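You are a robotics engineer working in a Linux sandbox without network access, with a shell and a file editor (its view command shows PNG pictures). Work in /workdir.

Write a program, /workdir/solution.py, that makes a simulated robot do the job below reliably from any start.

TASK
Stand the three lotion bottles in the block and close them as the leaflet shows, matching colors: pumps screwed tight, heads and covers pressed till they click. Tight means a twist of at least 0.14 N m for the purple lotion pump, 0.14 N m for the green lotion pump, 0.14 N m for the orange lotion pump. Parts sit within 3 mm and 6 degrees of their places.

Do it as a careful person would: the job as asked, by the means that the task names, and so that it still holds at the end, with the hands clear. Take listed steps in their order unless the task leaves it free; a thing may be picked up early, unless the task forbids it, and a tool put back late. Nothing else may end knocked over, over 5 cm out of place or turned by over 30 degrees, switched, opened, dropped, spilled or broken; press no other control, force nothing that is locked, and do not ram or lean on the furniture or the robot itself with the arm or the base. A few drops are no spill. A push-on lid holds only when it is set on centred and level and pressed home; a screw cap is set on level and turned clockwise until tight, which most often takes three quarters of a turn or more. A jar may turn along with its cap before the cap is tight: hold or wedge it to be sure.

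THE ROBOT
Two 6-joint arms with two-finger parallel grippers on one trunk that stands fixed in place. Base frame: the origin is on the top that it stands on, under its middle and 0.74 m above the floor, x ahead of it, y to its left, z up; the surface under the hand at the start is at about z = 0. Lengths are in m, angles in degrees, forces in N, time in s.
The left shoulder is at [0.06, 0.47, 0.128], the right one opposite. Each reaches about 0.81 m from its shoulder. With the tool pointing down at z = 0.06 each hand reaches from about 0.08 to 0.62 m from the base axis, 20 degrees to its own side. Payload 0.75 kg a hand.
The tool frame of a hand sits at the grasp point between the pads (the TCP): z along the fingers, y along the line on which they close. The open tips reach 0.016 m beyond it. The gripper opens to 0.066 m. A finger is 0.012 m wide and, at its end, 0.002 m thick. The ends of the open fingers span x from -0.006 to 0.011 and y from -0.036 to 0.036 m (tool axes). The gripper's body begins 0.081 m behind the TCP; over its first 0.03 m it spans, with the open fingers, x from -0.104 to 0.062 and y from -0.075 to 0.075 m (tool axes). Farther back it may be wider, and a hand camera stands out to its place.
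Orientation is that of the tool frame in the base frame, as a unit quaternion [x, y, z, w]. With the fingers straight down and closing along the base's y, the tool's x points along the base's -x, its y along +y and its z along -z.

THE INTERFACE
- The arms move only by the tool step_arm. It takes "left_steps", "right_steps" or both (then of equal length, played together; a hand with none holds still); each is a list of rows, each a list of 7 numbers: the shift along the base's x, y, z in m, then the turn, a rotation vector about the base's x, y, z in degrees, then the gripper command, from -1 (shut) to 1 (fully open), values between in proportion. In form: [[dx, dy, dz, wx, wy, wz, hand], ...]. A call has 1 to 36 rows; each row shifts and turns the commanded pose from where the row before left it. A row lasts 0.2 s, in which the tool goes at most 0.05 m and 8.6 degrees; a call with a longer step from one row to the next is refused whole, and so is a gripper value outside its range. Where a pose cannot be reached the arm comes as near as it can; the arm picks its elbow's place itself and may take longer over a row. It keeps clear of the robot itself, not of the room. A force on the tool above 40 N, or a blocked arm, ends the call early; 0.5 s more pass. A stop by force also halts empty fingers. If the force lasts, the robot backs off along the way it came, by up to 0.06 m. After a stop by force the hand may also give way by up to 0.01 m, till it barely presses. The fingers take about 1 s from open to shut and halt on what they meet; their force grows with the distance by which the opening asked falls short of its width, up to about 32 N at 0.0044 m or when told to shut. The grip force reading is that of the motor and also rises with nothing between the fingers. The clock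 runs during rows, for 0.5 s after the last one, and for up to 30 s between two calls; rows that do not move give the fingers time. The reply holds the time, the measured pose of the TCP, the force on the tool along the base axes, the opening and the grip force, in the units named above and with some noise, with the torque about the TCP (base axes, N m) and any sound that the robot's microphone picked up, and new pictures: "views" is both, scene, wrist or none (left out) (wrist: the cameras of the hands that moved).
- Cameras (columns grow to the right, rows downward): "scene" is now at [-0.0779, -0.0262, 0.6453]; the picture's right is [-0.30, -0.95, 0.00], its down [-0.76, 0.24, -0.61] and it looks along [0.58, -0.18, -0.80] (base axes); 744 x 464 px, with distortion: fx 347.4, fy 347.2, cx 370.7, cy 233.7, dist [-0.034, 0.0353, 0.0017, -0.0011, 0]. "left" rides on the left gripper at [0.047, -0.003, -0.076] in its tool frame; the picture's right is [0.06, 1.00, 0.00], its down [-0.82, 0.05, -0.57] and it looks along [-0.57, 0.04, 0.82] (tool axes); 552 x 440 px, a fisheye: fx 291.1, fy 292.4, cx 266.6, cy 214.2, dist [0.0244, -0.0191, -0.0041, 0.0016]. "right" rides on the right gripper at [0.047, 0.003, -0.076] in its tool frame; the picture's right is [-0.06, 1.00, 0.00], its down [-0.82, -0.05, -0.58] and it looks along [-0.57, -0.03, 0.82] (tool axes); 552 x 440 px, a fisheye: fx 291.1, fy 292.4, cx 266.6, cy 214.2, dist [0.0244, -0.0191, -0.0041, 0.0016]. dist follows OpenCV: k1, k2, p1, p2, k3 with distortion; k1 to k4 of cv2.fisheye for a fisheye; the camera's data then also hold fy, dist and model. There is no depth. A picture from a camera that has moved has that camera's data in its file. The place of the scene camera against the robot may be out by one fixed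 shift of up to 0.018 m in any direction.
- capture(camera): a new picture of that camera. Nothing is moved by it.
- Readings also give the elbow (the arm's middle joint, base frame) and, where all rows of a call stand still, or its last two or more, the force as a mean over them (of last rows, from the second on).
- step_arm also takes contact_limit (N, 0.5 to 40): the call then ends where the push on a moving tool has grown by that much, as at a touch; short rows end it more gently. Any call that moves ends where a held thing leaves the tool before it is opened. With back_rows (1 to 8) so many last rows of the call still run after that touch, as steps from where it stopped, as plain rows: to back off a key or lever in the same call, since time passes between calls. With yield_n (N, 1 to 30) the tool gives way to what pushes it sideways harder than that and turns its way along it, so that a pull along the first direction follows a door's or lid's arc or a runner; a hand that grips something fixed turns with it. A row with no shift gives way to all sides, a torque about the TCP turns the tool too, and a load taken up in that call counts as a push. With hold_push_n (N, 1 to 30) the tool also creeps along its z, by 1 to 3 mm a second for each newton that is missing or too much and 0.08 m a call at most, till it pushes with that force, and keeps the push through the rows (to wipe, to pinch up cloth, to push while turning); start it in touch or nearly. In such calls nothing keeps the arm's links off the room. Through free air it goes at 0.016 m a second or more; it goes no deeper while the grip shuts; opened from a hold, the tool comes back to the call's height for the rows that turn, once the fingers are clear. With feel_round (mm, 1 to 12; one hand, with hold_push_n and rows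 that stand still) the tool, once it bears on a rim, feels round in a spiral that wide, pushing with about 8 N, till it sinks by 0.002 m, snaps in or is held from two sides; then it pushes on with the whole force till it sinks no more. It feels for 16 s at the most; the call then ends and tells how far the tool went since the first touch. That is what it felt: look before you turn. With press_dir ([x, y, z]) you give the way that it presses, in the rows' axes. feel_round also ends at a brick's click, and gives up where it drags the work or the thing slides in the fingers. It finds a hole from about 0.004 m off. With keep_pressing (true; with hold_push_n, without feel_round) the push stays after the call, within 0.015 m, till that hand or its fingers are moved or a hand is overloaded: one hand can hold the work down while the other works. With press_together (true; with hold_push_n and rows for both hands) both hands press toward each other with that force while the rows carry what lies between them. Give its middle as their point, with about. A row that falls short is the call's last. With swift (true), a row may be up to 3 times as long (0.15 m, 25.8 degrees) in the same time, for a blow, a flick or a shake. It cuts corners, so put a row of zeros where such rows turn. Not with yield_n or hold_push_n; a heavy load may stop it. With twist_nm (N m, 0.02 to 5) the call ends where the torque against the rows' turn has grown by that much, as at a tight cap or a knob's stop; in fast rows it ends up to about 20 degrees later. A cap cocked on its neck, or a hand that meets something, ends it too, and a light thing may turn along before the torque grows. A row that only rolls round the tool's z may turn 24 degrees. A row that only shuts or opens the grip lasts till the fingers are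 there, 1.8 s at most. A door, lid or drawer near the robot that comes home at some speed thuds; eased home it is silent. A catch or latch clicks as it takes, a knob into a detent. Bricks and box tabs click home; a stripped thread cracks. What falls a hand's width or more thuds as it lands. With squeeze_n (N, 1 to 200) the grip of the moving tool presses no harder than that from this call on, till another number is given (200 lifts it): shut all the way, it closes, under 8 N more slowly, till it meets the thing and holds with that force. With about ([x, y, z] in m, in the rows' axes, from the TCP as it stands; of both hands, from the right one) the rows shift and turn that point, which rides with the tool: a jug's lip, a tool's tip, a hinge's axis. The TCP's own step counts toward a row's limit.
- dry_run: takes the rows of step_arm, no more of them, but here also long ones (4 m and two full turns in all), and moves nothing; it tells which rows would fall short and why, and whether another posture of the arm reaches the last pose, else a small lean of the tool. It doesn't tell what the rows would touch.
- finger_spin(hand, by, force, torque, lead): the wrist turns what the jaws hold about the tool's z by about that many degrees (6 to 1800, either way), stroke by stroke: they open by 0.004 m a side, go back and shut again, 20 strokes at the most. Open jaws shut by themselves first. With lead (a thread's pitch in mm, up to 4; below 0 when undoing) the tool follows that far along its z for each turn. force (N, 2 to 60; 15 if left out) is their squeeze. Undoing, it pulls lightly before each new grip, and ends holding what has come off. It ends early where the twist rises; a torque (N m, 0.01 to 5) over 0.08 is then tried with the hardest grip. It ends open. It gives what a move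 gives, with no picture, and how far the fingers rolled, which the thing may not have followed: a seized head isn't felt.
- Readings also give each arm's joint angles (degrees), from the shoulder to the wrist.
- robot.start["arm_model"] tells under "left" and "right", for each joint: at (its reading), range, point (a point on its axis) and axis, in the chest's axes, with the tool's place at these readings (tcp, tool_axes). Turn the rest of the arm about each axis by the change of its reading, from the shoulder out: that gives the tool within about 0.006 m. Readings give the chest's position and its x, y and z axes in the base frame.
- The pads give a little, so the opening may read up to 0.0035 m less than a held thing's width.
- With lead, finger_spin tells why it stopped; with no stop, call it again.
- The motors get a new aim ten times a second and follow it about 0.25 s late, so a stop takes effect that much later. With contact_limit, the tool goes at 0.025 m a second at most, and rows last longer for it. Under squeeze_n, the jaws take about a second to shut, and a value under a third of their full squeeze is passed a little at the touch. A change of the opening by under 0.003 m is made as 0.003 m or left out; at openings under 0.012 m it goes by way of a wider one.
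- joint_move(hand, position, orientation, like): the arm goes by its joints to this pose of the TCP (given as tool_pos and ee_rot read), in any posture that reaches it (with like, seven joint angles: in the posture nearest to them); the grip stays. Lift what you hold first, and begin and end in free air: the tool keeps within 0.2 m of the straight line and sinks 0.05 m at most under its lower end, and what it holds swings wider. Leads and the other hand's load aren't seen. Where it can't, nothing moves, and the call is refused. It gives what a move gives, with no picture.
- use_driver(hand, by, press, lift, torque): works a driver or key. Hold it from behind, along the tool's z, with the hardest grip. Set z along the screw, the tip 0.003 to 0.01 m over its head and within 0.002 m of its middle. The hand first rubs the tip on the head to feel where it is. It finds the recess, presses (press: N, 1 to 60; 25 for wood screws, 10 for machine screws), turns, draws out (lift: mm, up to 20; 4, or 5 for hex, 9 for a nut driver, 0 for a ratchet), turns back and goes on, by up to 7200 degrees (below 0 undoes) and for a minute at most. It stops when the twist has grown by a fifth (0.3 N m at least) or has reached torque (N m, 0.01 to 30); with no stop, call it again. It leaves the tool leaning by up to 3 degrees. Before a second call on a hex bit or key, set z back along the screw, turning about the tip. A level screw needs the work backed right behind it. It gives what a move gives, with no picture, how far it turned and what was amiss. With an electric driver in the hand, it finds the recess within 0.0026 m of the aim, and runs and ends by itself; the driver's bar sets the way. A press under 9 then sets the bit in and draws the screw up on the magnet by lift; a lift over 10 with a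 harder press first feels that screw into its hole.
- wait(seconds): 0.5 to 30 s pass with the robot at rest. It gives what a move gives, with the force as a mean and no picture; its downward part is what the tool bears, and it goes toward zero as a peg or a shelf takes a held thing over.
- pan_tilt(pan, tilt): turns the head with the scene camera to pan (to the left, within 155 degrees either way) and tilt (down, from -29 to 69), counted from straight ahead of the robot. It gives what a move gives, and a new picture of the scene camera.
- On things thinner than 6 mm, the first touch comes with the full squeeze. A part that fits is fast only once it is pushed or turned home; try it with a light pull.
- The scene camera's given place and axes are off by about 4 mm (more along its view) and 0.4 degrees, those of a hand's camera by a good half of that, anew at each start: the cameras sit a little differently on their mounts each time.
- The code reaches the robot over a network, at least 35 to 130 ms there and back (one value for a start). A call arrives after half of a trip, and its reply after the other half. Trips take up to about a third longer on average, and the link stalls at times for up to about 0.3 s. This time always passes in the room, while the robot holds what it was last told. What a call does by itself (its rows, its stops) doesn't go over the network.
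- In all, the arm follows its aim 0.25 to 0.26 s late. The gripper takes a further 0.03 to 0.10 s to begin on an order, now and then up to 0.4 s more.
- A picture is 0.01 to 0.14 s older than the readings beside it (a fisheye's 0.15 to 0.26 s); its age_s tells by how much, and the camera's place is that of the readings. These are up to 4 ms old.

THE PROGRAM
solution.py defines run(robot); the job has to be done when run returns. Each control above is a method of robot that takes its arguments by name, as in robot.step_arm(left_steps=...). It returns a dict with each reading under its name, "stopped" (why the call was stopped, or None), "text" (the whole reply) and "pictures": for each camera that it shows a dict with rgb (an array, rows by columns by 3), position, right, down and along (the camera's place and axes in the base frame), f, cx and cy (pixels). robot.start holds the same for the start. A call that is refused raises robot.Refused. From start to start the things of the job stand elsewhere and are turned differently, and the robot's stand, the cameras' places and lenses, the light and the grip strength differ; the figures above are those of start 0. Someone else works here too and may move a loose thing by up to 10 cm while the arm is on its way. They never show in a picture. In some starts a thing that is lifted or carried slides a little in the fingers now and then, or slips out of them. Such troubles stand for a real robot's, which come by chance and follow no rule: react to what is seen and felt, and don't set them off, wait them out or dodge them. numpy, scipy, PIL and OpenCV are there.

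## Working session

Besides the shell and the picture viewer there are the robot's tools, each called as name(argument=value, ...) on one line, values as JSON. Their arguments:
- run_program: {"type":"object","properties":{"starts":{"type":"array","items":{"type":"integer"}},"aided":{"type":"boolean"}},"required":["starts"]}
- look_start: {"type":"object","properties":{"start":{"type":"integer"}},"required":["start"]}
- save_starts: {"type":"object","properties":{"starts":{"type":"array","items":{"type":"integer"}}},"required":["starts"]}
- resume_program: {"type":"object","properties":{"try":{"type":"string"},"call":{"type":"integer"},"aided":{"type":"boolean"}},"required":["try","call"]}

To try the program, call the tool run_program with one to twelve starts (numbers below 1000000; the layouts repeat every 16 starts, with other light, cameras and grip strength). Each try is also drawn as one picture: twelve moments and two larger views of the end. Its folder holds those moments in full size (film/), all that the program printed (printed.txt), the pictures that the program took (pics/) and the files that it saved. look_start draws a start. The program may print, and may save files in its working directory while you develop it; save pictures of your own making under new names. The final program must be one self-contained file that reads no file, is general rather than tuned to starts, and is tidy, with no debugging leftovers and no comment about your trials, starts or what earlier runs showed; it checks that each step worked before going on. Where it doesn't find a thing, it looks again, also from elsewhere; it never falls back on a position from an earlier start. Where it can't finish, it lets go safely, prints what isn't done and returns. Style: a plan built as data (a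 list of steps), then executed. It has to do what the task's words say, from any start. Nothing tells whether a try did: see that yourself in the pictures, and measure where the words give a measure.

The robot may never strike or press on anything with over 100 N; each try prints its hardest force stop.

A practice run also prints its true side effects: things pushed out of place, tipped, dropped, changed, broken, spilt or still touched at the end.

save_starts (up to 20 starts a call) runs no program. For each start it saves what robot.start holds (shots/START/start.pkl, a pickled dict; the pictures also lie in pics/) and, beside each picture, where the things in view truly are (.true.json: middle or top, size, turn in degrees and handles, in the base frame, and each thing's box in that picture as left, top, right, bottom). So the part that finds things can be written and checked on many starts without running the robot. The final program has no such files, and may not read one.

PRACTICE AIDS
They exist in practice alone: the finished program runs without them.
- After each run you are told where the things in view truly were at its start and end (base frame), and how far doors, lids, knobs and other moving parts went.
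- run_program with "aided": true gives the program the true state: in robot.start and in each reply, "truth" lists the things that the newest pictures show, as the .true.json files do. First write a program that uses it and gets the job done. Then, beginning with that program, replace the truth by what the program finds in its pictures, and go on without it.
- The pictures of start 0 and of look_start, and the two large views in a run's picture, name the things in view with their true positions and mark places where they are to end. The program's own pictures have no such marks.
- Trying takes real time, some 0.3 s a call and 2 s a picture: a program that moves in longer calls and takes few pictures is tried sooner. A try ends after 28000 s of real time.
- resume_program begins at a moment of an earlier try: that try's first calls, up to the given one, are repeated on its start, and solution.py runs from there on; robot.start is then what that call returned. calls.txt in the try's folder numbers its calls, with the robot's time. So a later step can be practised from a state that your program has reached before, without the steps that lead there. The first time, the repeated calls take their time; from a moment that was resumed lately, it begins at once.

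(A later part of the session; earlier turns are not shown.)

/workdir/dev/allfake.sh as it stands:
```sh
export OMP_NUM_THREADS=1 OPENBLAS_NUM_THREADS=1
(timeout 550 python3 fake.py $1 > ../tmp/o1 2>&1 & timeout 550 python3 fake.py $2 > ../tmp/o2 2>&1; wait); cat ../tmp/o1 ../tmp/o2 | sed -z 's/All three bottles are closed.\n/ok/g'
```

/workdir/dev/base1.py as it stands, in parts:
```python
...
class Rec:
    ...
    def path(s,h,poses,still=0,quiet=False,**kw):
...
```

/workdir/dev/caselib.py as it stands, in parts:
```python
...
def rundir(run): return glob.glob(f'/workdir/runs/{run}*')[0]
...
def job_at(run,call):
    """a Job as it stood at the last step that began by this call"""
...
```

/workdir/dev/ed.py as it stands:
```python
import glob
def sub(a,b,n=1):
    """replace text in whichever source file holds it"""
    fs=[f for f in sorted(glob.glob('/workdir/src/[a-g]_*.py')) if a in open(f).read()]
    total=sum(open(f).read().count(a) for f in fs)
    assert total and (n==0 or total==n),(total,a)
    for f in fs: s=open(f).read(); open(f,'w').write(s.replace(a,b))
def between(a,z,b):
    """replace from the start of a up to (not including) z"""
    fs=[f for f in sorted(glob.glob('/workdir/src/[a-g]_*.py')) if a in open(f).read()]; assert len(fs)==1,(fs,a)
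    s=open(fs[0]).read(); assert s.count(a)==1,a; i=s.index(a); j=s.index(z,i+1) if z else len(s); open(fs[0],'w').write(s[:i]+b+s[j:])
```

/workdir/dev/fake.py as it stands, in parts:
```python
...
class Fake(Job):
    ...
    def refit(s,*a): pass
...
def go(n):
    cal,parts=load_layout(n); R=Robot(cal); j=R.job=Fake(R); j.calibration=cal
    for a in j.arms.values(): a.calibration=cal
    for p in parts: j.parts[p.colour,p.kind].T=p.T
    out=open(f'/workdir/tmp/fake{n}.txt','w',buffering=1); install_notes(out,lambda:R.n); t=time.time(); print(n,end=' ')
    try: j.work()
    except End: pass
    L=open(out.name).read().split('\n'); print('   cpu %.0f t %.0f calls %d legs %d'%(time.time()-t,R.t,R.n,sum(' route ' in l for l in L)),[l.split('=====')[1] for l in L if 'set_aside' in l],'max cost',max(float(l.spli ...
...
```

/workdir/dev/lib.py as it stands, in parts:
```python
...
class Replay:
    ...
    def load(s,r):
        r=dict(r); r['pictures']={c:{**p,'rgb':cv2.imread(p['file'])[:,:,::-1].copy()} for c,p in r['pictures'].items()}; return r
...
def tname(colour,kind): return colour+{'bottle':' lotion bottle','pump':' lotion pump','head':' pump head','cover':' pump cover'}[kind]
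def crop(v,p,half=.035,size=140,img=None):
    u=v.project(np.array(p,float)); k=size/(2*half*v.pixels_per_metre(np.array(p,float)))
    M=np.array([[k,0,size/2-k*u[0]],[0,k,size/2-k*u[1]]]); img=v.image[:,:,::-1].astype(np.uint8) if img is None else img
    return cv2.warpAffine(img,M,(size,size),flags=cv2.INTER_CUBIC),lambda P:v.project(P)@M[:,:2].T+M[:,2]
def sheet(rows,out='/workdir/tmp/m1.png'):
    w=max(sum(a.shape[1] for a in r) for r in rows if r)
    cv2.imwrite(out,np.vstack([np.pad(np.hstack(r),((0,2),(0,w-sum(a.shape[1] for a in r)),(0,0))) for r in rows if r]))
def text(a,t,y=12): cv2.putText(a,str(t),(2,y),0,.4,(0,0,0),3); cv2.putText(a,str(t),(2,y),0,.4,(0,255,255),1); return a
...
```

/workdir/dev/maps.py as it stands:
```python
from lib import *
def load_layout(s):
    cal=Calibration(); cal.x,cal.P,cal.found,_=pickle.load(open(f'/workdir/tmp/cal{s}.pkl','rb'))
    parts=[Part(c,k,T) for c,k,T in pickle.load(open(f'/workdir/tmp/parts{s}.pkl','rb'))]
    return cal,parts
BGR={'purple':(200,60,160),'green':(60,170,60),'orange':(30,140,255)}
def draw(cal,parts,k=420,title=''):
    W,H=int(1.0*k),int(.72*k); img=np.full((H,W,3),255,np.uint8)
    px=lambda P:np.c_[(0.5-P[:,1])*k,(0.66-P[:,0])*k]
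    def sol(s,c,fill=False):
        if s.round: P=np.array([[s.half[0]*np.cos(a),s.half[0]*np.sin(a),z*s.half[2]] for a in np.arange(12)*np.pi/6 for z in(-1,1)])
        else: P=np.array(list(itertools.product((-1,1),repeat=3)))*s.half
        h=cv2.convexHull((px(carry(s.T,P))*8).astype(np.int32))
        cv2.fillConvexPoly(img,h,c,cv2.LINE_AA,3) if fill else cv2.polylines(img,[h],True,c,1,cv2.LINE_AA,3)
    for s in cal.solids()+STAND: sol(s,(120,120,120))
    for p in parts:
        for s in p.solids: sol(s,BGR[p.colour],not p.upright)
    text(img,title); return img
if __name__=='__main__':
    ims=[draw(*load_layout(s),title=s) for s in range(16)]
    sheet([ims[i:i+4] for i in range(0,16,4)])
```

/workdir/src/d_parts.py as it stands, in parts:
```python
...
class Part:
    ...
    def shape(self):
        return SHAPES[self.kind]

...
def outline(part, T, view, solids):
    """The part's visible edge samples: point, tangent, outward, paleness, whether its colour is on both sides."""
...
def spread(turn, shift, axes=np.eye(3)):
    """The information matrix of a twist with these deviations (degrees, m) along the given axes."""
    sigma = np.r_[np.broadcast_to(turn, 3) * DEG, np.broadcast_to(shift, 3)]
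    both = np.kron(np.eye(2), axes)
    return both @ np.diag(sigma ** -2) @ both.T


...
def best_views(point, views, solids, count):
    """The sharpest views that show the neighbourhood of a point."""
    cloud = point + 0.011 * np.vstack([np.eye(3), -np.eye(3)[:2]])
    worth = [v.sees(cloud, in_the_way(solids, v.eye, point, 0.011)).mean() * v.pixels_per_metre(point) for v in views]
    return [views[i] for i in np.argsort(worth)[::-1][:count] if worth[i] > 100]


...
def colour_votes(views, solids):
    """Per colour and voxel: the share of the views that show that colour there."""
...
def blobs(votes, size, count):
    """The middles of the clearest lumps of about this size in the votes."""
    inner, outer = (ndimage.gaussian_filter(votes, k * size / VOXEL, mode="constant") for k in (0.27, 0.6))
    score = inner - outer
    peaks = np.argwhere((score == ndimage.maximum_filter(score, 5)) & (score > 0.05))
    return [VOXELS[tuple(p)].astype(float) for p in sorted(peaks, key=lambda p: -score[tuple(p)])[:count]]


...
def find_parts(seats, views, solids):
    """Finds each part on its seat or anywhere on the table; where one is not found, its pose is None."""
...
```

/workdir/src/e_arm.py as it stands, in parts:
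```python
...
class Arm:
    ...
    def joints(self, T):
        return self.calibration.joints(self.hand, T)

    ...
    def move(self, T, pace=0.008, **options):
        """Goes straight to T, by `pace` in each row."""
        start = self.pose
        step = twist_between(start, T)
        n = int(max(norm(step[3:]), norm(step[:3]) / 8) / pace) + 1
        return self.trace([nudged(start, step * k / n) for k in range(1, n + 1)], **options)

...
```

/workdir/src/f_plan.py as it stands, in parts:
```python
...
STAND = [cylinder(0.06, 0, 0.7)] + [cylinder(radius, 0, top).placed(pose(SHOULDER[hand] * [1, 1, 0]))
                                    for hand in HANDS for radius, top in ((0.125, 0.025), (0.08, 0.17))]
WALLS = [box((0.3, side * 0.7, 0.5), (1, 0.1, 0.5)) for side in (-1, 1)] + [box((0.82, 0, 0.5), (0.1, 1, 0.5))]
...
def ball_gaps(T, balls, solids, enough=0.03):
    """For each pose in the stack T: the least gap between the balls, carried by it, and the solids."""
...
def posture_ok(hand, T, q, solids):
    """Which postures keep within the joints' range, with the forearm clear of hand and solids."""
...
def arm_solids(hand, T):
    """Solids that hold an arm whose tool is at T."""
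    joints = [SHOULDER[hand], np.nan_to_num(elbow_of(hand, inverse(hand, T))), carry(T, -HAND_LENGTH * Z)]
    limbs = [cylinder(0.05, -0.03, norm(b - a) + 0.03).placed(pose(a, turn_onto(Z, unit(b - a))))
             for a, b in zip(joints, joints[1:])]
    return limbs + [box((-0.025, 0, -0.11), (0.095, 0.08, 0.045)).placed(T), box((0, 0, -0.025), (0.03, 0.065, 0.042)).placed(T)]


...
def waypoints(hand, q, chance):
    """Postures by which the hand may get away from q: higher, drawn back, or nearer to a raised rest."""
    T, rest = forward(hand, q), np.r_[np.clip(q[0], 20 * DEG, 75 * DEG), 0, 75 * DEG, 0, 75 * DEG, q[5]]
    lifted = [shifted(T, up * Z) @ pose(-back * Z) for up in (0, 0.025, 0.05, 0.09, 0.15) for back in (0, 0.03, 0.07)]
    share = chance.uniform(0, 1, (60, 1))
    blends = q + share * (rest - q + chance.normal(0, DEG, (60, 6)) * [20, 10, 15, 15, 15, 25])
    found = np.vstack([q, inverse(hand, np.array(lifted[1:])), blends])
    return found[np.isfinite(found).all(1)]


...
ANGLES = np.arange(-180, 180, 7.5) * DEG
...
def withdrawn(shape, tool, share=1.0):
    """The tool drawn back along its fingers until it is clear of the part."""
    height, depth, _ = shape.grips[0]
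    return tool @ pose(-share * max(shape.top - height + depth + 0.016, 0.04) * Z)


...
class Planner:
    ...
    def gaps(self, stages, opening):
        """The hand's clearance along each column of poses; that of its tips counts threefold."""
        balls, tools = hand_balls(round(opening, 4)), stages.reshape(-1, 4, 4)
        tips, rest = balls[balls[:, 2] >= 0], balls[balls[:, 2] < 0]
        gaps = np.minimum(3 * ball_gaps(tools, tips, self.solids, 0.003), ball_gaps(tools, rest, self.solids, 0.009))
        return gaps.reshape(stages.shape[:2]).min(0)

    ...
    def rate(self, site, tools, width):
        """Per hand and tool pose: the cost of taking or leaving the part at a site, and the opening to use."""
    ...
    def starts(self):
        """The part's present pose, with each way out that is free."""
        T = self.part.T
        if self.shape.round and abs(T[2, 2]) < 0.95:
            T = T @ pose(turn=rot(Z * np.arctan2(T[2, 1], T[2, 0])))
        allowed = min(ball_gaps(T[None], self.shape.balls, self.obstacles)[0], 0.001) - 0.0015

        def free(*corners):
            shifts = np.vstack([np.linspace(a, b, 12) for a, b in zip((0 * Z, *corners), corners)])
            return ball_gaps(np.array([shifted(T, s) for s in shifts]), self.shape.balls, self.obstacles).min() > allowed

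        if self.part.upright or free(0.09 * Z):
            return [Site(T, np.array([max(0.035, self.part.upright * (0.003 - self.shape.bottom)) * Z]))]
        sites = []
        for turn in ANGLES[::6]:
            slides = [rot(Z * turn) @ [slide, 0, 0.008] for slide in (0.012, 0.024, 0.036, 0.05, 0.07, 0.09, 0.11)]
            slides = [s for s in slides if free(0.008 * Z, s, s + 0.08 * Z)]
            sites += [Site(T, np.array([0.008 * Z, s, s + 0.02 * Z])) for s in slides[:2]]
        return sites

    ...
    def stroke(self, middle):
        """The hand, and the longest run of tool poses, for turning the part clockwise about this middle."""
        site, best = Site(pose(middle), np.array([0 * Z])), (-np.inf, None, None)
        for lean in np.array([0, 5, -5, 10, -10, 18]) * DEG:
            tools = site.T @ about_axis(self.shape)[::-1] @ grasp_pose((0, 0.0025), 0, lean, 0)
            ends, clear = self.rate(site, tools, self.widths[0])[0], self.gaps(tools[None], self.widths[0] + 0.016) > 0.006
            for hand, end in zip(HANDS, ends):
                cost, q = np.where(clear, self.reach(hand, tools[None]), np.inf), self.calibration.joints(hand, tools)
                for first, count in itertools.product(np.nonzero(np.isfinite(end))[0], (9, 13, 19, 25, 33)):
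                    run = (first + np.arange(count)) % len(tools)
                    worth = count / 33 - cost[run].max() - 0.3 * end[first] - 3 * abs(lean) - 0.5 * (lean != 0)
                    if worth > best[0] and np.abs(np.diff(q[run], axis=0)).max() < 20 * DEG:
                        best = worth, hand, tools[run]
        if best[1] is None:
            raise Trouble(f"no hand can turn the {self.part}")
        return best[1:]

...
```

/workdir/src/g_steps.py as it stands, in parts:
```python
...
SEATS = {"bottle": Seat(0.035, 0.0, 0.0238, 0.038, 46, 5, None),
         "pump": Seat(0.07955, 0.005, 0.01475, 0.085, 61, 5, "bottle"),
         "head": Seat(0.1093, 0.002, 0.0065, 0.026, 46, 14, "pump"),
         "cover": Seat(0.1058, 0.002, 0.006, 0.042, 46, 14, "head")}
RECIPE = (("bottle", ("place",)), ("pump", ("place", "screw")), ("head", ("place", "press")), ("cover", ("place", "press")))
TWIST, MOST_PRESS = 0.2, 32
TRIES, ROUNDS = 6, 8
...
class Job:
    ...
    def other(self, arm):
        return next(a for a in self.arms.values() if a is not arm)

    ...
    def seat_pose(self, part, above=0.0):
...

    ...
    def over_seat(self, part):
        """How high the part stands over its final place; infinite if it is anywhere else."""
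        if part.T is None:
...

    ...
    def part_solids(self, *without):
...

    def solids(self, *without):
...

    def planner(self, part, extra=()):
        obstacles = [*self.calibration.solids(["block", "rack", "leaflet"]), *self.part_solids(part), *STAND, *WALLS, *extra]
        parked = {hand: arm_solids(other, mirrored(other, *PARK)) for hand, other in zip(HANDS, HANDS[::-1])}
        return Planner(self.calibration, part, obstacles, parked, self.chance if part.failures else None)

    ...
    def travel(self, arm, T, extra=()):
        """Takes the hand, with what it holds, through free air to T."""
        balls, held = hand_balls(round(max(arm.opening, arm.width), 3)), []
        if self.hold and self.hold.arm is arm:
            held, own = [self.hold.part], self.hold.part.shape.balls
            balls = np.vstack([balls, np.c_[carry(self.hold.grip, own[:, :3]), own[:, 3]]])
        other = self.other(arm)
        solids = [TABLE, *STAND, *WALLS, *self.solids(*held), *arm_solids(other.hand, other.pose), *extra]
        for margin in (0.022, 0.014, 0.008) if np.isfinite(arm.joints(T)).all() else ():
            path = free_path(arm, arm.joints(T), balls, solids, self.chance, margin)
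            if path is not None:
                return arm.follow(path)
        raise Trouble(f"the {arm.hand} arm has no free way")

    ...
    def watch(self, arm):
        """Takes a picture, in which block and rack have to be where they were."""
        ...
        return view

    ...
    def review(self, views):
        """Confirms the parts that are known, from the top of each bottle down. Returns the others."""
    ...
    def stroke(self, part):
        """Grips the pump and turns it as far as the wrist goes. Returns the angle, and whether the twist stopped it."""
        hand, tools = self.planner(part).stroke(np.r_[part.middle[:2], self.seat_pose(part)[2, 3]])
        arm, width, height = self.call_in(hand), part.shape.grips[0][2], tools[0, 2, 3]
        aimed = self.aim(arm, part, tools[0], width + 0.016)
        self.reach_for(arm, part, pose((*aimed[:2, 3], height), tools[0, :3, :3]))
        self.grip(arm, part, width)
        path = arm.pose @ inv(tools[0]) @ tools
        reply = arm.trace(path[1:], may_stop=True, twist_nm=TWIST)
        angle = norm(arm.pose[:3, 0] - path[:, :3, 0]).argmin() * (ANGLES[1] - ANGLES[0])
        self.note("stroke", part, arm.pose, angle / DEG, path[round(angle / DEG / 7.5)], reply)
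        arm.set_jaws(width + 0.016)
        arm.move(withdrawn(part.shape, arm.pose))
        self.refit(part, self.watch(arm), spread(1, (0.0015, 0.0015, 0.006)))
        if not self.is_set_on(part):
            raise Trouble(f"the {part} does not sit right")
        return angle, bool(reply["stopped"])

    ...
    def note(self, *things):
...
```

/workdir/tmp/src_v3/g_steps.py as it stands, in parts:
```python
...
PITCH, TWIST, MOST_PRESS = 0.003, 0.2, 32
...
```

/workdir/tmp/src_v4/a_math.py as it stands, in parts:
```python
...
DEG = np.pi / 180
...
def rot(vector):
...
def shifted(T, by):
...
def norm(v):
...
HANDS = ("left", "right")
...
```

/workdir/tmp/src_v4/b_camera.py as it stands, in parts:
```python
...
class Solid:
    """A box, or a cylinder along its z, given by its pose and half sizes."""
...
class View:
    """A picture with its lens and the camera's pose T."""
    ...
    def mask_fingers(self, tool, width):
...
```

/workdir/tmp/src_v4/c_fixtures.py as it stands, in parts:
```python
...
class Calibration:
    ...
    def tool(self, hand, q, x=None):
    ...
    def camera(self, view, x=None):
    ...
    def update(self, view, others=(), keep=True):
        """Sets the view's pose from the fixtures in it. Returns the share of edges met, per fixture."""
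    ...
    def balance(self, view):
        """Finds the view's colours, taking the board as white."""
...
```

```bash
cd /workdir && python3 - <<'E'
import sys; sys.path.insert(0,'dev')
from ed import *
sub('''        arm.move(withdrawn(part.shape, arm.pose))
        self.refit(part, self.watch(arm), spread(1, (0.0015, 0.0015, 0.006)))''','''        arm.move(withdrawn(part.shape, arm.pose))
        part.T = shifted(part.T, -min(PITCH * angle / (2 * np.pi), self.over_seat(part)) * Z)
        self.refit(part, self.watch(arm), spread(1, (0.0015, 0.0015, 0.004)))''')
sub('TWIST, MOST_PRESS = 0.2, 32','TWIST, PITCH, MOST_PRESS = 0.2, 0.0033, 32')
E
cd dev && cat > t52.py <<'E'
import fake,lib
from fake import *
old=lib.free_path
def fp(arm,goal,balls,solids,chance,margin):
    r=old(arm,goal,balls,solids,chance,margin)
    if r is None and margin<.01:
        T=arm.calibration.tool(arm.hand,goal); print('\n',arm.hand,'from',arm.q/DEG,'to',goal/DEG,T[:3,3],'z',T[:3,2],'x',T[:3,0],'gap',ball_gaps(T[None],balls,solids),'ok',posture_ok(arm.hand,T[None],goal[None],solids))
        for s in solids:
            g=ball_gaps(T[None],balls,[s])[0]
            if g<.03: print('   near',s.T[:3,3],s.half,'%.4f'%g)
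        W=waypoints(arm.hand,goal,chance); Ts=np.array([arm.calibration.tool(arm.hand,q) for q in W]); print(len(W),'gaps',(ball_gaps(Ts,balls,solids)*1e3).round()[:20],'ok',posture_ok(arm.hand,Ts,W,solids)[:20]*1); print((W[:15]/DEG).round())
        raise End
    return r
lib.free_path=fp
for n in map(int,sys.argv[1:]): go(n)
E
python3 t52.py 8 9 15
```

```text
8 
 left from [ 56.68  38.47  52.25   0.47  86.25 -33.76] to [109.48  29.06 102.83 -32.12 103.55 155.9 ] [0.06 0.19 0.06] z [ 0.67  0.56 -0.49] x [-0.39 -0.3  -0.87] gap [0.] ok [ True]
   near [0.   0.   0.35] [0.06 0.06 0.35] 0.0045
   near [0.11 0.23 0.02] [0.02 0.02 0.04] 0.0253
   near [0.08 0.21 0.02] [0.01 0.01 0.01] 0.0285
75 gaps [  4.  -6. -28.   5.  -7. -28.   5.  -7. -29.   5.  -9. -30.   5. -11. -32. -29. -36. -24. -22.  30.] ok [1 0 0 1 0 0 0 0 0 0 0 0 0 0 0 0 0 0 0 1]
[[109.  29. 103. -32. 104. 156.]
 [111.  31.  97. -31. 108. 155.]
 [114.  33.  87. -31. 115. 153.]
 [109.  26. 102. -33. 107. 154.]
 [111.  28.  96. -32. 111. 153.]
 [114.  31.  86. -31. 118. 151.]
 [109.  23. 101. -33. 110. 152.]
 [111.  25.  94. -33. 115. 150.]
 [114.  29.  84. -33. 121. 149.]
 [109.  19.  98. -35. 115. 148.]
 [111.  22.  91. -35. 120. 147.]
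 [114.  26.  81. -35. 127. 144.]
 [109.  15.  93. -38. 123. 141.]
 [111.  18.  85. -39. 128. 139.]
 [114.  24.  73. -40. 135. 136.]]
   cpu 9 t 66 calls 28 legs 3 [] max cost 0.85
9 
 right from [ 11.5  -22.72 108.89  -0.29  93.94  10.03] to [108.78  20.94 114.62 -43.65  82.81 142.16] [ 0.1  -0.15  0.05] z [ 0.79 -0.19 -0.59] x [-0.57  0.14 -0.81] gap [0.01] ok [ True]
   near [0.   0.   0.35] [0.06 0.06 0.35] 0.0080
75 gaps [  8.  -7. -17.   8.  -7. -17.   7.  -8. -18.   7.  -8. -18.   6.  -9. -18.  30.  30. -19.  29.  30.] ok [1 1 1 1 1 1 1 1 1 1 1 1 1 1 1 1 1 1 1 1]
[[109.  21. 115. -44.  83. 142.]
 [112.  20. 111. -41.  87. 141.]
 [116.  21. 105. -39.  94. 139.]
 [109.  18. 114. -43.  86. 139.]
 [112.  17. 110. -41.  91. 138.]
 [116.  18. 103. -39.  97. 137.]
 [109.  15. 112. -43.  89. 136.]
 [112.  15. 108. -42.  94. 135.]
 [116.  16. 101. -40. 100. 134.]
 [109.  10. 109. -43.  94. 131.]
 [112.  11. 105. -42.  99. 131.]
 [116.  13.  98. -41. 106. 129.]
 [109.   6. 103. -44. 102. 124.]
 [112.   7.  98. -44. 107. 123.]
 [116.  10.  90. -43. 113. 122.]]
   cpu 10 t 255 calls 98 legs 5 [] max cost 0.62
15 
 right from [ 48.99  40.2   60.85   5.49  74.48 -36.25] to [ 78.38  -9.58 135.54  -2.21  47.9   23.19] [ 0.12 -0.2   0.06] z [ 0.07  0.11 -0.99] x [-0.5  -0.86 -0.13] gap [0.03] ok [ True]
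75 gaps [ 30.  30.  30.  30.  30.  30.  30.  30.  30.  30.  30.  30.  30.  30.  30.  30. -44.   7.  30.  30.] ok [1 1 1 1 1 1 1 1 1 1 1 1 1 1 1 1 1 1 1 1]
[[ 78. -10. 136.  -2.  48.  23.]
 [ 79. -14. 133.  -2.  55.  23.]
 [ 79. -18. 129.  -2.  63.  23.]
 [ 78. -13. 133.  -2.  54.  23.]
 [ 79. -16. 130.  -2.  60.  23.]
 [ 79. -20. 125.  -2.  69.  23.]
 [ 78. -15. 130.  -2.  59.  23.]
 [ 79. -18. 126.  -2.  66.  23.]
 [ 79. -21. 121.  -2.  74.  23.]
 [ 78. -18. 124.  -2.  68.  22.]
 [ 79. -20. 120.  -2.  74.  22.]
 [ 79. -22. 114.  -2.  82.  22.]
 [ 78. -20. 114.  -2.  80.  22.]
 [ 79. -21. 109.  -2.  85.  22.]
 [ 79. -21. 102.  -2.  93.  22.]]
   cpu 29 t 256 calls 104 legs 5 [] max cost 0.38
```

```bash
cd /workdir/dev && cat > t53.py <<'E'
import fake,lib
from fake import *
old=lib.free_path
def fp(arm,goal,balls,solids,chance,margin):
    r=old(arm,goal,balls,solids,chance,margin)
    if r is None and margin<.01:
        for q in (arm.q,goal):
            W=waypoints(arm.hand,q,chance); Ts=np.array([arm.calibration.tool(arm.hand,q) for q in W]); print(len(W),Ts[0,:3,3],'gaps',(ball_gaps(Ts,balls,solids)*1e3).round()[:20],'ok',posture_ok(arm.hand,Ts,W,solids)[:20]*1)
            for s in solids:
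                g=ball_gaps(Ts[:1],balls,[s])[0]
                if g<.03: print('   near',s.T[:3,3],s.half,'%.4f'%g)
        raise End
    return r
lib.free_path=fp
for n in map(int,sys.argv[1:]): go(n)
E
python3 t53.py 15; tail -12 ../tmp/fake15.txt
```

```text
15 73 [ 0.41 -0.04  0.06] gaps [16.  6. 30.  1. 30. 30. 26. 30. 30. 30. 30. 30. 30. 30. 30. 30. 30. 30. 11. 30.] ok [1 1 1 1 1 1 1 1 1 1 1 0 0 1 1 1 1 1 1 1]
   near [0.33 0.09 0.  ] [0.16 0.33 0.01] 0.0282
   near [ 0.34 -0.11  0.07] [0.12 0.02 0.  ] 0.0161
   near [ 0.45 -0.11  0.04] [0.   0.02 0.03] 0.0259
75 [ 0.12 -0.2   0.06] gaps [ 30.  30.  30.  30.  30.  30.  30.  30.  30.  30.  30.  30.  30.  30.  30.  16. -20.  30.  30.  30.] ok [1 1 1 1 1 1 1 1 1 1 1 1 1 1 1 1 1 1 1 1]
   cpu 29 t 256 calls 104 legs 5 [] max cost 0.38
95    move [-0.1 -0.1 0.1][-0.0 -0.0 -0.0] 0
95 t234 ===== place green pump
95 route green pump right lean 7 w30 o48 c0.01 slide -> [120.0 -200.0 15.4] up0
96    travel left [300.0 420.0 250.0] [-0.0 0.1 0.1][0.0 -0.0 0.0]
97    travel right [417.8 -43.6 85.2] [0.0 0.0 -0.2][-0.0 0.0 -0.0]
98    move [0.1 -0.1 -0.2][-0.0 -0.0 0.0] 0
98    settle 0 [0.1 -0.1 -0.2][-0.0 -0.0 0.0]
99    move [0.1 -0.1 -0.2][-0.0 -0.0 0.0] 0
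100    settle 1 [0.3 -0.2 0.0][-0.0 -0.0 -0.0]
102    move [-0.1 0.0 0.2][0.0 0.0 -0.0] 0
103    move [-0.0 -0.0 0.2][0.0 -0.0 0.0] 0
104    move [-0.0 -0.0 0.2][0.0 -0.0 0.0] 0
```

```bash
cd /workdir && python3 - <<'E'
import sys; sys.path.insert(0,'dev')
from ed import *
sub('''    """Postures by which the hand may get away from q: higher, drawn back, or nearer to a raised rest."""''','''    """Postures by which the hand may get away from q: higher, drawn back, aside, or nearer to a raised rest."""''')
sub('''    share = chance.uniform(0, 1, (60, 1))
''','''    lifted += [shifted(T, rot(Z * way) @ shift) for way in ANGLES[::6] for shift in ([0.03, 0, 0.01], [0.06, 0, 0.06])]
    share = chance.uniform(0, 1, (60, 1))
''')
sub("for margin in (0.022, 0.014, 0.008) if","for margin in (0.022, 0.014, 0.008, 0.004) if")
sub("np.array([0.008 * Z, s, s + 0.02 * Z])","np.array([0.008 * Z, s, s + 0.07 * Z])")
sub('''        obstacles = [*self.calibration.solids(["block", "rack", "leaflet"]), *self.part_solids(part), *STAND, *WALLS, *extra]
''','''        stand = [Solid(s.T, s.half + 0.008, True) for s in STAND]
        obstacles = [*self.calibration.solids(["block", "rack", "leaflet"]), *self.part_solids(part), *stand, *WALLS, *extra]
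''')
E
cd dev; bash allfake.sh "8 9 0 1 2 4 5 6" "15 3 7 10 11 12 13 14"
```

```text
8 Looking again: a pose is out of reach.
Looking again: no hand can take the green pump.
Looking again: a pose is out of reach.
   cpu 26 t 422 calls 164 legs 9 [] max cost 0.55
9 ok   cpu 20 t 864 calls 349 legs 14 [] max cost 1.26
0 ok   cpu 24 t 779 calls 319 legs 13 [] max cost 0.64
1 Looking again: a pose is out of reach.
ok   cpu 25 t 856 calls 352 legs 14 [] max cost 0.77
2 Looking again: a pose is out of reach.
Looking again: the orange pump is not screwed down.
Looking again: the orange pump is not screwed down.
   cpu 16 t 600 calls 239 legs 7 [' set_aside green pump'] max cost 0.23
4 Looking again: a pose is out of reach.
Looking again: the orange pump is not screwed down.
Looking again: the orange pump is not screwed down.
   cpu 25 t 575 calls 242 legs 8 [] max cost 0.91
5 ok   cpu 22 t 784 calls 321 legs 13 [] max cost 0.36
6 ok   cpu 41 t 895 calls 370 legs 17 [' set_aside green pump'] max cost 1.64
15 ok   cpu 34 t 824 calls 337 legs 14 [] max cost 0.38
3 ok   cpu 36 t 812 calls 334 legs 14 [] max cost 2.4
7 ok   cpu 29 t 768 calls 318 legs 13 [] max cost 0.76
10 ok   cpu 19 t 813 calls 333 legs 14 [] max cost 0.42
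11 Looking again: a pose is out of reach.
Looking again: the orange pump is not screwed down.
Looking again: the orange pump is not screwed down.
   cpu 14 t 560 calls 231 legs 7 [' set_aside green pump'] max cost 0.61
12 ok   cpu 38 t 873 calls 349 legs 15 [] max cost 0.86
13 ok   cpu 12 t 772 calls 312 legs 12 [] max cost 0.25
14 ok   cpu 22 t 847 calls 348 legs 15 [] max cost 0.44
```

```bash
cd /workdir; for n in 1 2 8; do grep -B7 -m2 "out of reach" tmp/fake$n.txt | cut -c1-150; echo; done
```

```text
180    travel right [300.0 -420.0 250.0] [-0.0 -0.0 0.1][0.0 -0.0 -0.0]
181    travel left [385.7 22.6 163.3] [0.0 -0.0 -0.3][0.0 0.0 -0.0]
182    move [-0.0 0.0 0.2][-0.0 -0.0 0.0] 0
182    settle 0 [-0.0 0.0 0.2][-0.0 -0.0 0.0]
183    move [-0.0 0.0 0.2][-0.0 -0.0 0.0] 0
184    settle 1 [-0.2 -0.1 0.2][0.0 0.0 -0.0]
186 t493 stroke purple pump 180 [0.0 -0.0 -0.2][0.0 0.0 0.0] F 0 T [0. 0. 0.] heard None | None
187    trouble in move : a pose is out of reach
187    trouble in execute : a pose is out of reach

74    travel right [300.0 -420.0 250.0] [-0.0 -0.0 0.1][0.0 -0.0 0.0]
75    travel left [347.6 3.0 163.3] [0.0 -0.0 -0.3][0.0 0.0 -0.0]
76    move [-0.0 0.0 0.2][-0.0 -0.0 0.0] 0
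76    settle 0 [-0.0 0.0 0.2][-0.0 -0.0 0.0]
77    move [-0.0 0.0 0.2][-0.0 -0.0 0.0] 0
78    settle 1 [-0.1 -0.1 0.4][-0.0 -0.0 -0.0]
80 t194 stroke orange pump 180 [0.0 -0.0 -0.2][0.0 0.0 0.0] F 0 T [0. 0. 0.] heard None | None
81    trouble in move : a pose is out of reach
81    trouble in execute : a pose is out of reach

148    travel right [300.0 -420.0 250.0] [-0.0 -0.0 0.1][0.0 -0.0 -0.0]
149    travel left [350.3 4.0 163.3] [0.0 -0.0 -0.3][0.0 0.0 -0.0]
150    move [-0.0 0.0 0.2][-0.0 -0.0 0.0] 0
150    settle 0 [-0.0 0.0 0.2][-0.0 -0.0 0.0]
151    move [-0.0 0.0 0.2][-0.0 -0.0 0.0] 0
152    settle 1 [-0.1 -0.1 0.2][0.0 0.0 -0.0]
154 t393 stroke orange pump 180 [0.0 -0.0 -0.2][0.0 0.0 0.0] F 0 T [0. 0. 0.] heard None | None
155    trouble in move : a pose is out of reach
155    trouble in execute : a pose is out of reach
```

```bash
cd /workdir && python3 - <<'E'
import sys; sys.path.insert(0,'dev')
from ed import *
between('''            ends, clear = self.rate(site, tools''','''                    if worth > best[0]''','''            clear = self.gaps(tools[None], self.widths[0] + 0.016) > 0.006
            for hand, cost in zip(HANDS, np.where(clear, self.rate(site, tools, self.widths[0])[0], np.inf)):
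                q = self.calibration.joints(hand, tools)
                for first, count in itertools.product(np.nonzero(np.isfinite(cost))[0], (9, 13, 19, 25, 33)):
                    run = (first + np.arange(count)) % len(tools)
                    worth = count / 33 - cost[run].max() - 3 * abs(lean) - 0.7 * (lean != 0)
''')
sub("max(shape.top - height + depth + 0.016, 0.04)","max(shape.top - height + depth + 0.006, 0.038)")
E
cd dev; bash allfake.sh "8 9 0 1 2 4 5 6" "15 3 7 10 11 12 13 14"; for n in `seq 0 15`; do echo $n $(grep strokeplan ../tmp/fake$n.txt | cut -d' ' -f3,5,7 | uniq | tr '\n' ','); done
```

```text
8 ok   cpu 43 t 951 calls 391 legs 18 [] max cost 2.08
9 ok   cpu 23 t 890 calls 374 legs 14 [' set_aside green pump'] max cost 0.62
0 ok   cpu 25 t 774 calls 319 legs 13 [] max cost 0.62
1 ok   cpu 18 t 820 calls 337 legs 14 [] max cost 0.4
2 ok   cpu 22 t 819 calls 335 legs 14 [' set_aside green pump'] max cost 0.34
4 ok   cpu 29 t 818 calls 340 legs 15 [] max cost 0.9
5 ok   cpu 23 t 769 calls 320 legs 13 [] max cost 0.36
6 ok   cpu 38 t 868 calls 367 legs 17 [] max cost 0.97
15 ok   cpu 33 t 811 calls 336 legs 14 [] max cost 0.38
3 ok   cpu 38 t 798 calls 333 legs 14 [] max cost 2.4
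7 ok   cpu 29 t 753 calls 317 legs 13 [] max cost 0.76
10 ok   cpu 19 t 801 calls 333 legs 14 [] max cost 0.41
11 ok   cpu 18 t 830 calls 356 legs 13 [' set_aside green pump'] max cost 0.61
12 ok   cpu 36 t 858 calls 349 legs 15 [] max cost 0.86
13 ok   cpu 12 t 757 calls 311 legs 12 [] max cost 0.22
14 ok   cpu 23 t 838 calls 347 legs 15 [] max cost 0.44
0 right 0 33,left 0 33,
1 left 0 33,
2 left 0 33,
3 left 0 33,
4 left 0 33,
5 left 0 33,
6 left 0 33,
7 left 0 33,
8 left 0 33,
9 left 0 33,left 5 13,left 0 33,
10 right 0 33,left 0 33,
11 left 0 33,right 5 13,left 0 33,
12 right 0 33,left 0 33,right 0 33,
13 right 0 33,left 0 33,
14 left 0 33,
15 left 0 33,
```

```bash
cd /workdir; for n in 3 8 6; do grep "route\|release" tmp/fake$n.txt | cut -c1-110 | awk '/route/{r=$0} /release/{print r " || " $4,$5}' | head -14; echo; done
```

```text
0 route purple bottle left lean 0 w42 o60 c0.01  -> seat || -0 c0.01
14 route orange bottle left lean 15 w42 o60 c0.12  -> seat || 15 c0.07
28 route green bottle left lean 60 w42 o49 c2.40  -> seat || -30 c0.30
43 route orange pump left lean 56 w30 o37 c1.20  -> seat || -38 c0.27
94 route green pump left lean 15 w30 o48 c0.08  -> [230.0 200.0 25.4] up0 || 15 c0.04
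107 route green pump left lean 53 w30 o48 c0.26  -> seat || -38 c0.25
159 route purple pump left lean 35 w30 o37 c0.95  -> seat || -60 c0.62
209 route orange head left lean 9 w17 o35 c0.01  -> seat || 8 c0.02
232 route purple head left lean 1 w17 o35 c0.00  -> seat || -0 c0.00
254 route green head left lean -10 w17 o35 c0.01  -> seat || -8 c0.02
276 route purple cover right lean -0 w30 o48 c0.00  -> [220.0 40.0 27.4] up1 || -0 c0.00
289 route purple cover left lean 0 w30 o48 c0.00  -> seat || -0 c0.00
304 route orange cover right lean 22 w30 o48 c0.05  -> seat || 22 c0.18
319 route green cover right lean 37 w30 o48 c0.16  -> seat || 38 c0.52

0 route purple bottle left lean 0 w42 o60 c0.00  -> seat || -0 c0.01
14 route orange bottle left lean 8 w42 o60 c0.02  -> seat || 7 c0.04
28 route green bottle left lean -31 w42 o54 c0.30  -> [200.0 50.0 45.4] up1 || 60 c0.33
40 route green bottle left lean 0 w42 o60 c0.00  -> seat || -0 c0.01
54 route purple pump right lean 8 w30 o48 c0.06  -> [200.0 50.0 25.4] up0 || 0 c0.06
68 route purple pump left lean 45 w30 o48 c0.21  -> seat || -45 c0.36
121 route orange pump right lean 19 w30 o37 c0.55  -> [200.0 -200.0 25.4] up0 || 15 c0.06
135 route orange pump right lean -45 w30 o48 c0.16  -> seat || 45 c0.36
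187 route green pump right lean -8 w30 o37 c2.08 slide -> [200.0 -200.0 25.4] up0 || -0 c0.02
202 route green pump right lean -45 w30 o48 c0.16  -> seat || 45 c0.34
252 route purple head left lean 0 w17 o35 c0.00  -> seat || 0 c0.00
274 route orange head left lean 16 w17 o35 c0.02  -> seat || 15 c0.07
296 route green head left lean -3 w17 o35 c0.00  -> seat || -0 c0.00
318 route green cover right lean 2 w30 o48 c0.00  -> [200.0 -200.0 25.4] up0 || -0 c0.02

0 route green bottle left lean -0 w42 o60 c0.00  -> seat || -0 c0.01
14 route purple bottle left lean 0 w42 o60 c0.04  -> seat || 0 c0.01
29 route orange bottle left lean 8 w42 o60 c0.02  -> seat || 7 c0.06
43 route purple pump left lean 10 w30 o48 c0.02  -> [220.0 200.0 25.4] up0 || 8 c0.02
55 route purple pump left lean 53 w30 o48 c0.27  -> seat || -38 c0.25
105 route orange pump left lean -10 w30 o48 c0.05  -> [220.0 200.0 25.4] up0 || -7 c0.02
117 route orange pump left lean -45 w30 o48 c0.16  -> seat || 45 c0.37
168 route green pump left lean -30 w7 o25 c0.97 slide -> [220.0 200.0 25.4] up0 || -0 c0.01
182 route green pump left lean 52 w30 o48 c0.27  -> seat || -38 c0.26
232 route purple head left lean -0 w17 o35 c0.00  -> seat || -0 c0.00
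254 route orange head left lean 15 w17 o35 c0.02  -> seat || 15 c0.06
276 route green head left lean -2 w17 o35 c0.12  -> [220.0 200.0 18.9] up0 || 0 c0.02
288 route green head left lean -45 w17 o35 c0.35  -> seat || 45 c0.61
311 route orange cover right lean 14 w30 o48 c0.03  -> seat || 15 c0.08
```

```bash
cd /workdir/dev; python3 - <<'E'
from maps import *
ims=[draw(*load_layout(s),title=s,k=380) for s in range(16)]
sheet([ims[i:i+4] for i in range(0,16,4)])
E
```

```text
(no output)
```

View /workdir/tmp/m1.png

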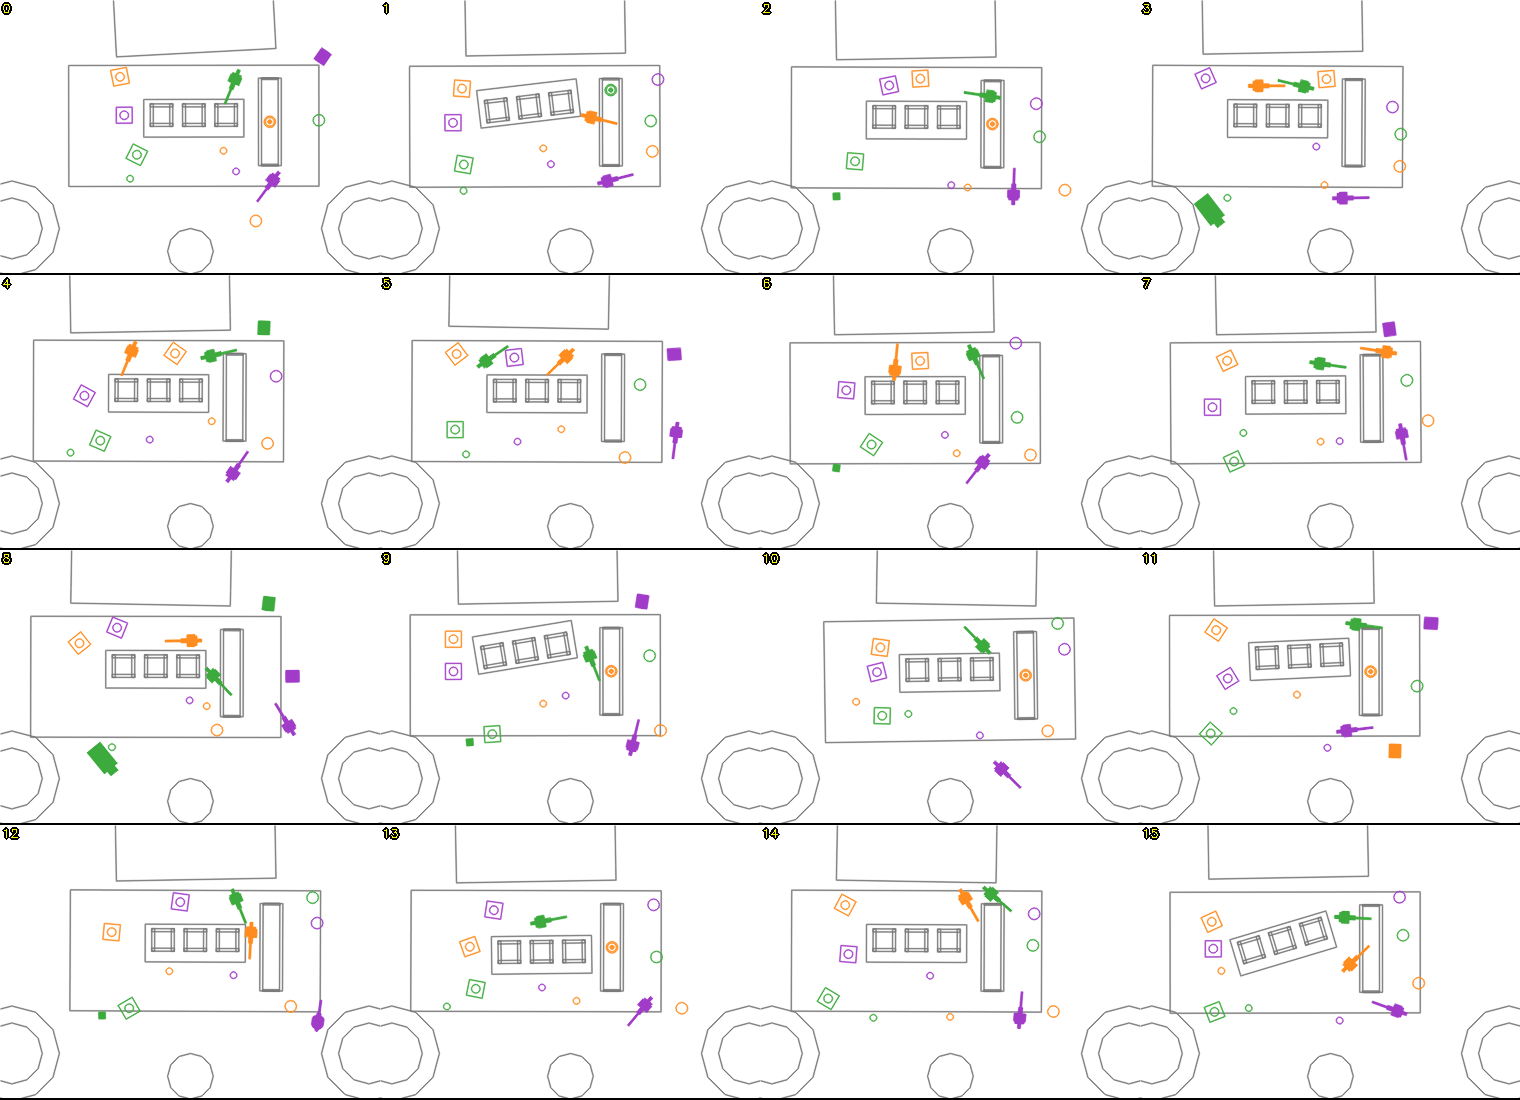

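```bash
cd /workdir && python3 - <<'E'
import sys; sys.path.insert(0,'dev')
from ed import *
sub("stand = [Solid(s.T, s.half + 0.008, True) for s in STAND]","stand = [Solid(s.T, s.half + 0.008 * (s.half[2] > 0.05), True) for s in STAND]")
E
cd dev; cat >> caselib.py <<'E'
def survey_at(run,call):
    """job and views of the survey whose pan_tilt is the first at or after this call"""
    R=Replay(os.path.basename(rundir(run))); i0=next(i for i,l in enumerate(R.log) if i>=call and l[0]=='pan_tilt'); _,_,states=pickle.load(open(rundir(run)+'/cases.pkl','rb'))
    j,st,_=job_at(run,max(i0,states[0][0])); later=[s for s in states if s[0]>i0]
    if later: j.calibration.x,j.calibration.P=later[0][3].copy(),later[0][4].astype(float)
    cal=j.calibration; views=[]; end=later[0][0] if later else len(R.log)
    for i in range(i0,min(end+1,len(R.log))):
        n,kw,r=R.log[i]
        if 'refused' in r or (n=='pan_tilt' and i>i0): 
            if n=='pan_tilt': break
            continue
        R.note(r)
        for c,p in R.load(r)['pictures'].items():
            j.link.state=r; q=None if c=='scene' else j.arms[c].q; v=View(c,p,q); v.T=cal.camera(v)
            if q is not None: v.mask_fingers(j.arms[c].pose,j.arms[c].width); o=j.other(j.arms[c]); v.screens=arm_solids(o.hand,o.pose)
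            cal.update(v,keep=False); cal.balance(v); views.append(v); v.call=i
    return j,views,R.truth
E
grep -n "surveyed\|found\|trouble in exec" ../runs/024_start16/dbg.txt ../runs/024_start18/dbg.txt | grep -v "q0.[6-9]\|q1.0" | cut -c9-150 | head -50
```

```text
024_start16/dbg.txt:61:54 ##### surveyed
024_start16/dbg.txt:288:287    trouble in execute : the purple pump is not where it should be
024_start16/dbg.txt:342:334 ##### surveyed
024_start16/dbg.txt:343:334    trouble in execute : the purple pump was not found
024_start16/dbg.txt:394:381 ##### surveyed
024_start16/dbg.txt:395:381    trouble in execute : the purple pump was not found
024_start16/dbg.txt:446:426 ##### surveyed
024_start16/dbg.txt:447:426    trouble in execute : the purple pump was not found
024_start16/dbg.txt:498:472 ##### surveyed
024_start16/dbg.txt:499:472    trouble in execute : the purple pump was not found
024_start16/dbg.txt:551:519 ##### surveyed
024_start16/dbg.txt:552:519    trouble in execute : the purple pump was not found
024_start16/dbg.txt:603:563 ##### surveyed
024_start16/dbg.txt:778:730 ##### surveyed
024_start18/dbg.txt:46:49 found purple head q0.59 m1.0 [176.0 3.2 19.2] tilt 1
024_start18/dbg.txt:55:54 found green pump q0.58 m1.0 [409.8 -98.0 28.5] tilt 91
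024_start18/dbg.txt:65:60 ##### surveyed
024_start18/dbg.txt:181:170    trouble in execute : the fingers did not close on the orange pump as they should
024_start18/dbg.txt:239:218 ##### surveyed
024_start18/dbg.txt:351:348    trouble in execute : the fingers did not close on the green pump as they should
024_start18/dbg.txt:408:397 ##### surveyed
024_start18/dbg.txt:409:397    trouble in execute : the green bottle was not found
024_start18/dbg.txt:460:445 ##### surveyed
024_start18/dbg.txt:461:445    trouble in execute : the green bottle was not found
024_start18/dbg.txt:510:487 ##### surveyed
024_start18/dbg.txt:511:487    trouble in execute : the green bottle was not found
024_start18/dbg.txt:562:535 ##### surveyed
024_start18/dbg.txt:563:535    trouble in execute : the green bottle was not found
024_start18/dbg.txt:613:580 ##### surveyed
024_start18/dbg.txt:614:580    trouble in execute : the green bottle was not found
024_start18/dbg.txt:664:625 ##### surveyed
024_start18/dbg.txt:665:625    trouble in execute : the green bottle was not found
```

```bash
cd /workdir/dev && cat > t54.py <<'E'
"""t54.py RUN CALL colour kind: replay a survey's search for one part"""
from caselib import *
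run,call,colour,kind=sys.argv[1],int(sys.argv[2]),sys.argv[3],sys.argv[4]
j,views,truth=survey_at(run,call); t=truth[tname(colour,kind)]; print({k:v for k,v in t.items() if k!='box'}); p=j.parts[colour,kind]; print('was',None if p.T is None else p.middle*1e3)
lost=j.review(views); print('lost',[str(x) for x in lost]); t0=time.time()
votes=colour_votes(views,j.solids()); print('blobs',[(b*1e3).round() for b in blobs(votes[colour],{"bottle":.05,"cover":.03,"pump":.026,"head":.017}[kind],6)])
find_parts({x:j.seat_pose(x,SEATS[x.kind].loose) for x in lost},views,j.solids())
for x in lost: print(x,'q%.2f'%x.quality,None if x.T is None else ((x.middle*1e3).round(),x.T[:3,2]))
print('%.0fs'%(time.time()-t0))
c=np.array(t['centre']); ims=[]
for v in best_views(c,views,[],8):
    im,px=crop(v,c,.065,380)
    for x in j.parts.values():
        if x.T is not None and norm(x.middle-c)<.08:
            for e in outline(x,x.T,v,j.solids(x)): cv2.circle(im,tuple((px(e[:3])*4).round().astype(int)),4,(0,0,255) if e[9] else (255,255,0) if e[10] else (0,255,255),-1,cv2.LINE_AA,2)
    ims.append(text(im,v.call))
sheet([ims[:4],ims[4:]],sys.argv[5] if len(sys.argv)>5 else '/workdir/tmp/m1.png')
E
(python3 t54.py 024_start16 288 purple pump > ../tmp/o1 2>&1 & python3 t54.py 024_start18 348 green bottle ../tmp/m2.png > ../tmp/o2 2>&1; wait); cat ../tmp/o1 ../tmp/o2
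```

```text
{'name': 'purple lotion pump', 'centre': [0.51, 0.076, 0.051], 'size': [0.03, 0.03, 0.095], 'yaw': 125.0, 'tilt': 147, 'foot_top_z': [0.0, 0.103]}
was [359.38  72.99 103.87]
lost ['purple pump']
blobs [array([500.,  75.,  33.]), array([ 545., -100.,   63.]), array([315.,  75.,  28.]), array([550.,  45.,  83.]), array([ 505., -345.,   38.]), array([ 270., -470.,   48.])]
purple pump q0.00 None
16s
{'name': 'green lotion bottle', 'centre': [0.364, 0.137, 0.072], 'size': [0.042, 0.042, 0.085], 'yaw': -88.0, 'tilt': 10, 'foot_top_z': [0.025, 0.119]}
was [348.24 121.24  55.7 ]
lost ['purple pump', 'purple bottle', 'green pump', 'green bottle', 'orange pump', 'orange bottle']
blobs [array([370., 145.,  93.]), array([530., -30.,  63.]), array([535., 120.,  83.]), array([ 300., -230.,   53.]), array([310., 135.,  28.])]
purple pump q0.00 None
purple bottle q0.00 None
green pump q0.00 None
green bottle q0.00 None
orange pump q0.00 None
orange bottle q0.41 (array([365.,  53.,  56.]), array([-0.  ,  0.01,  1.  ]))
45s
```

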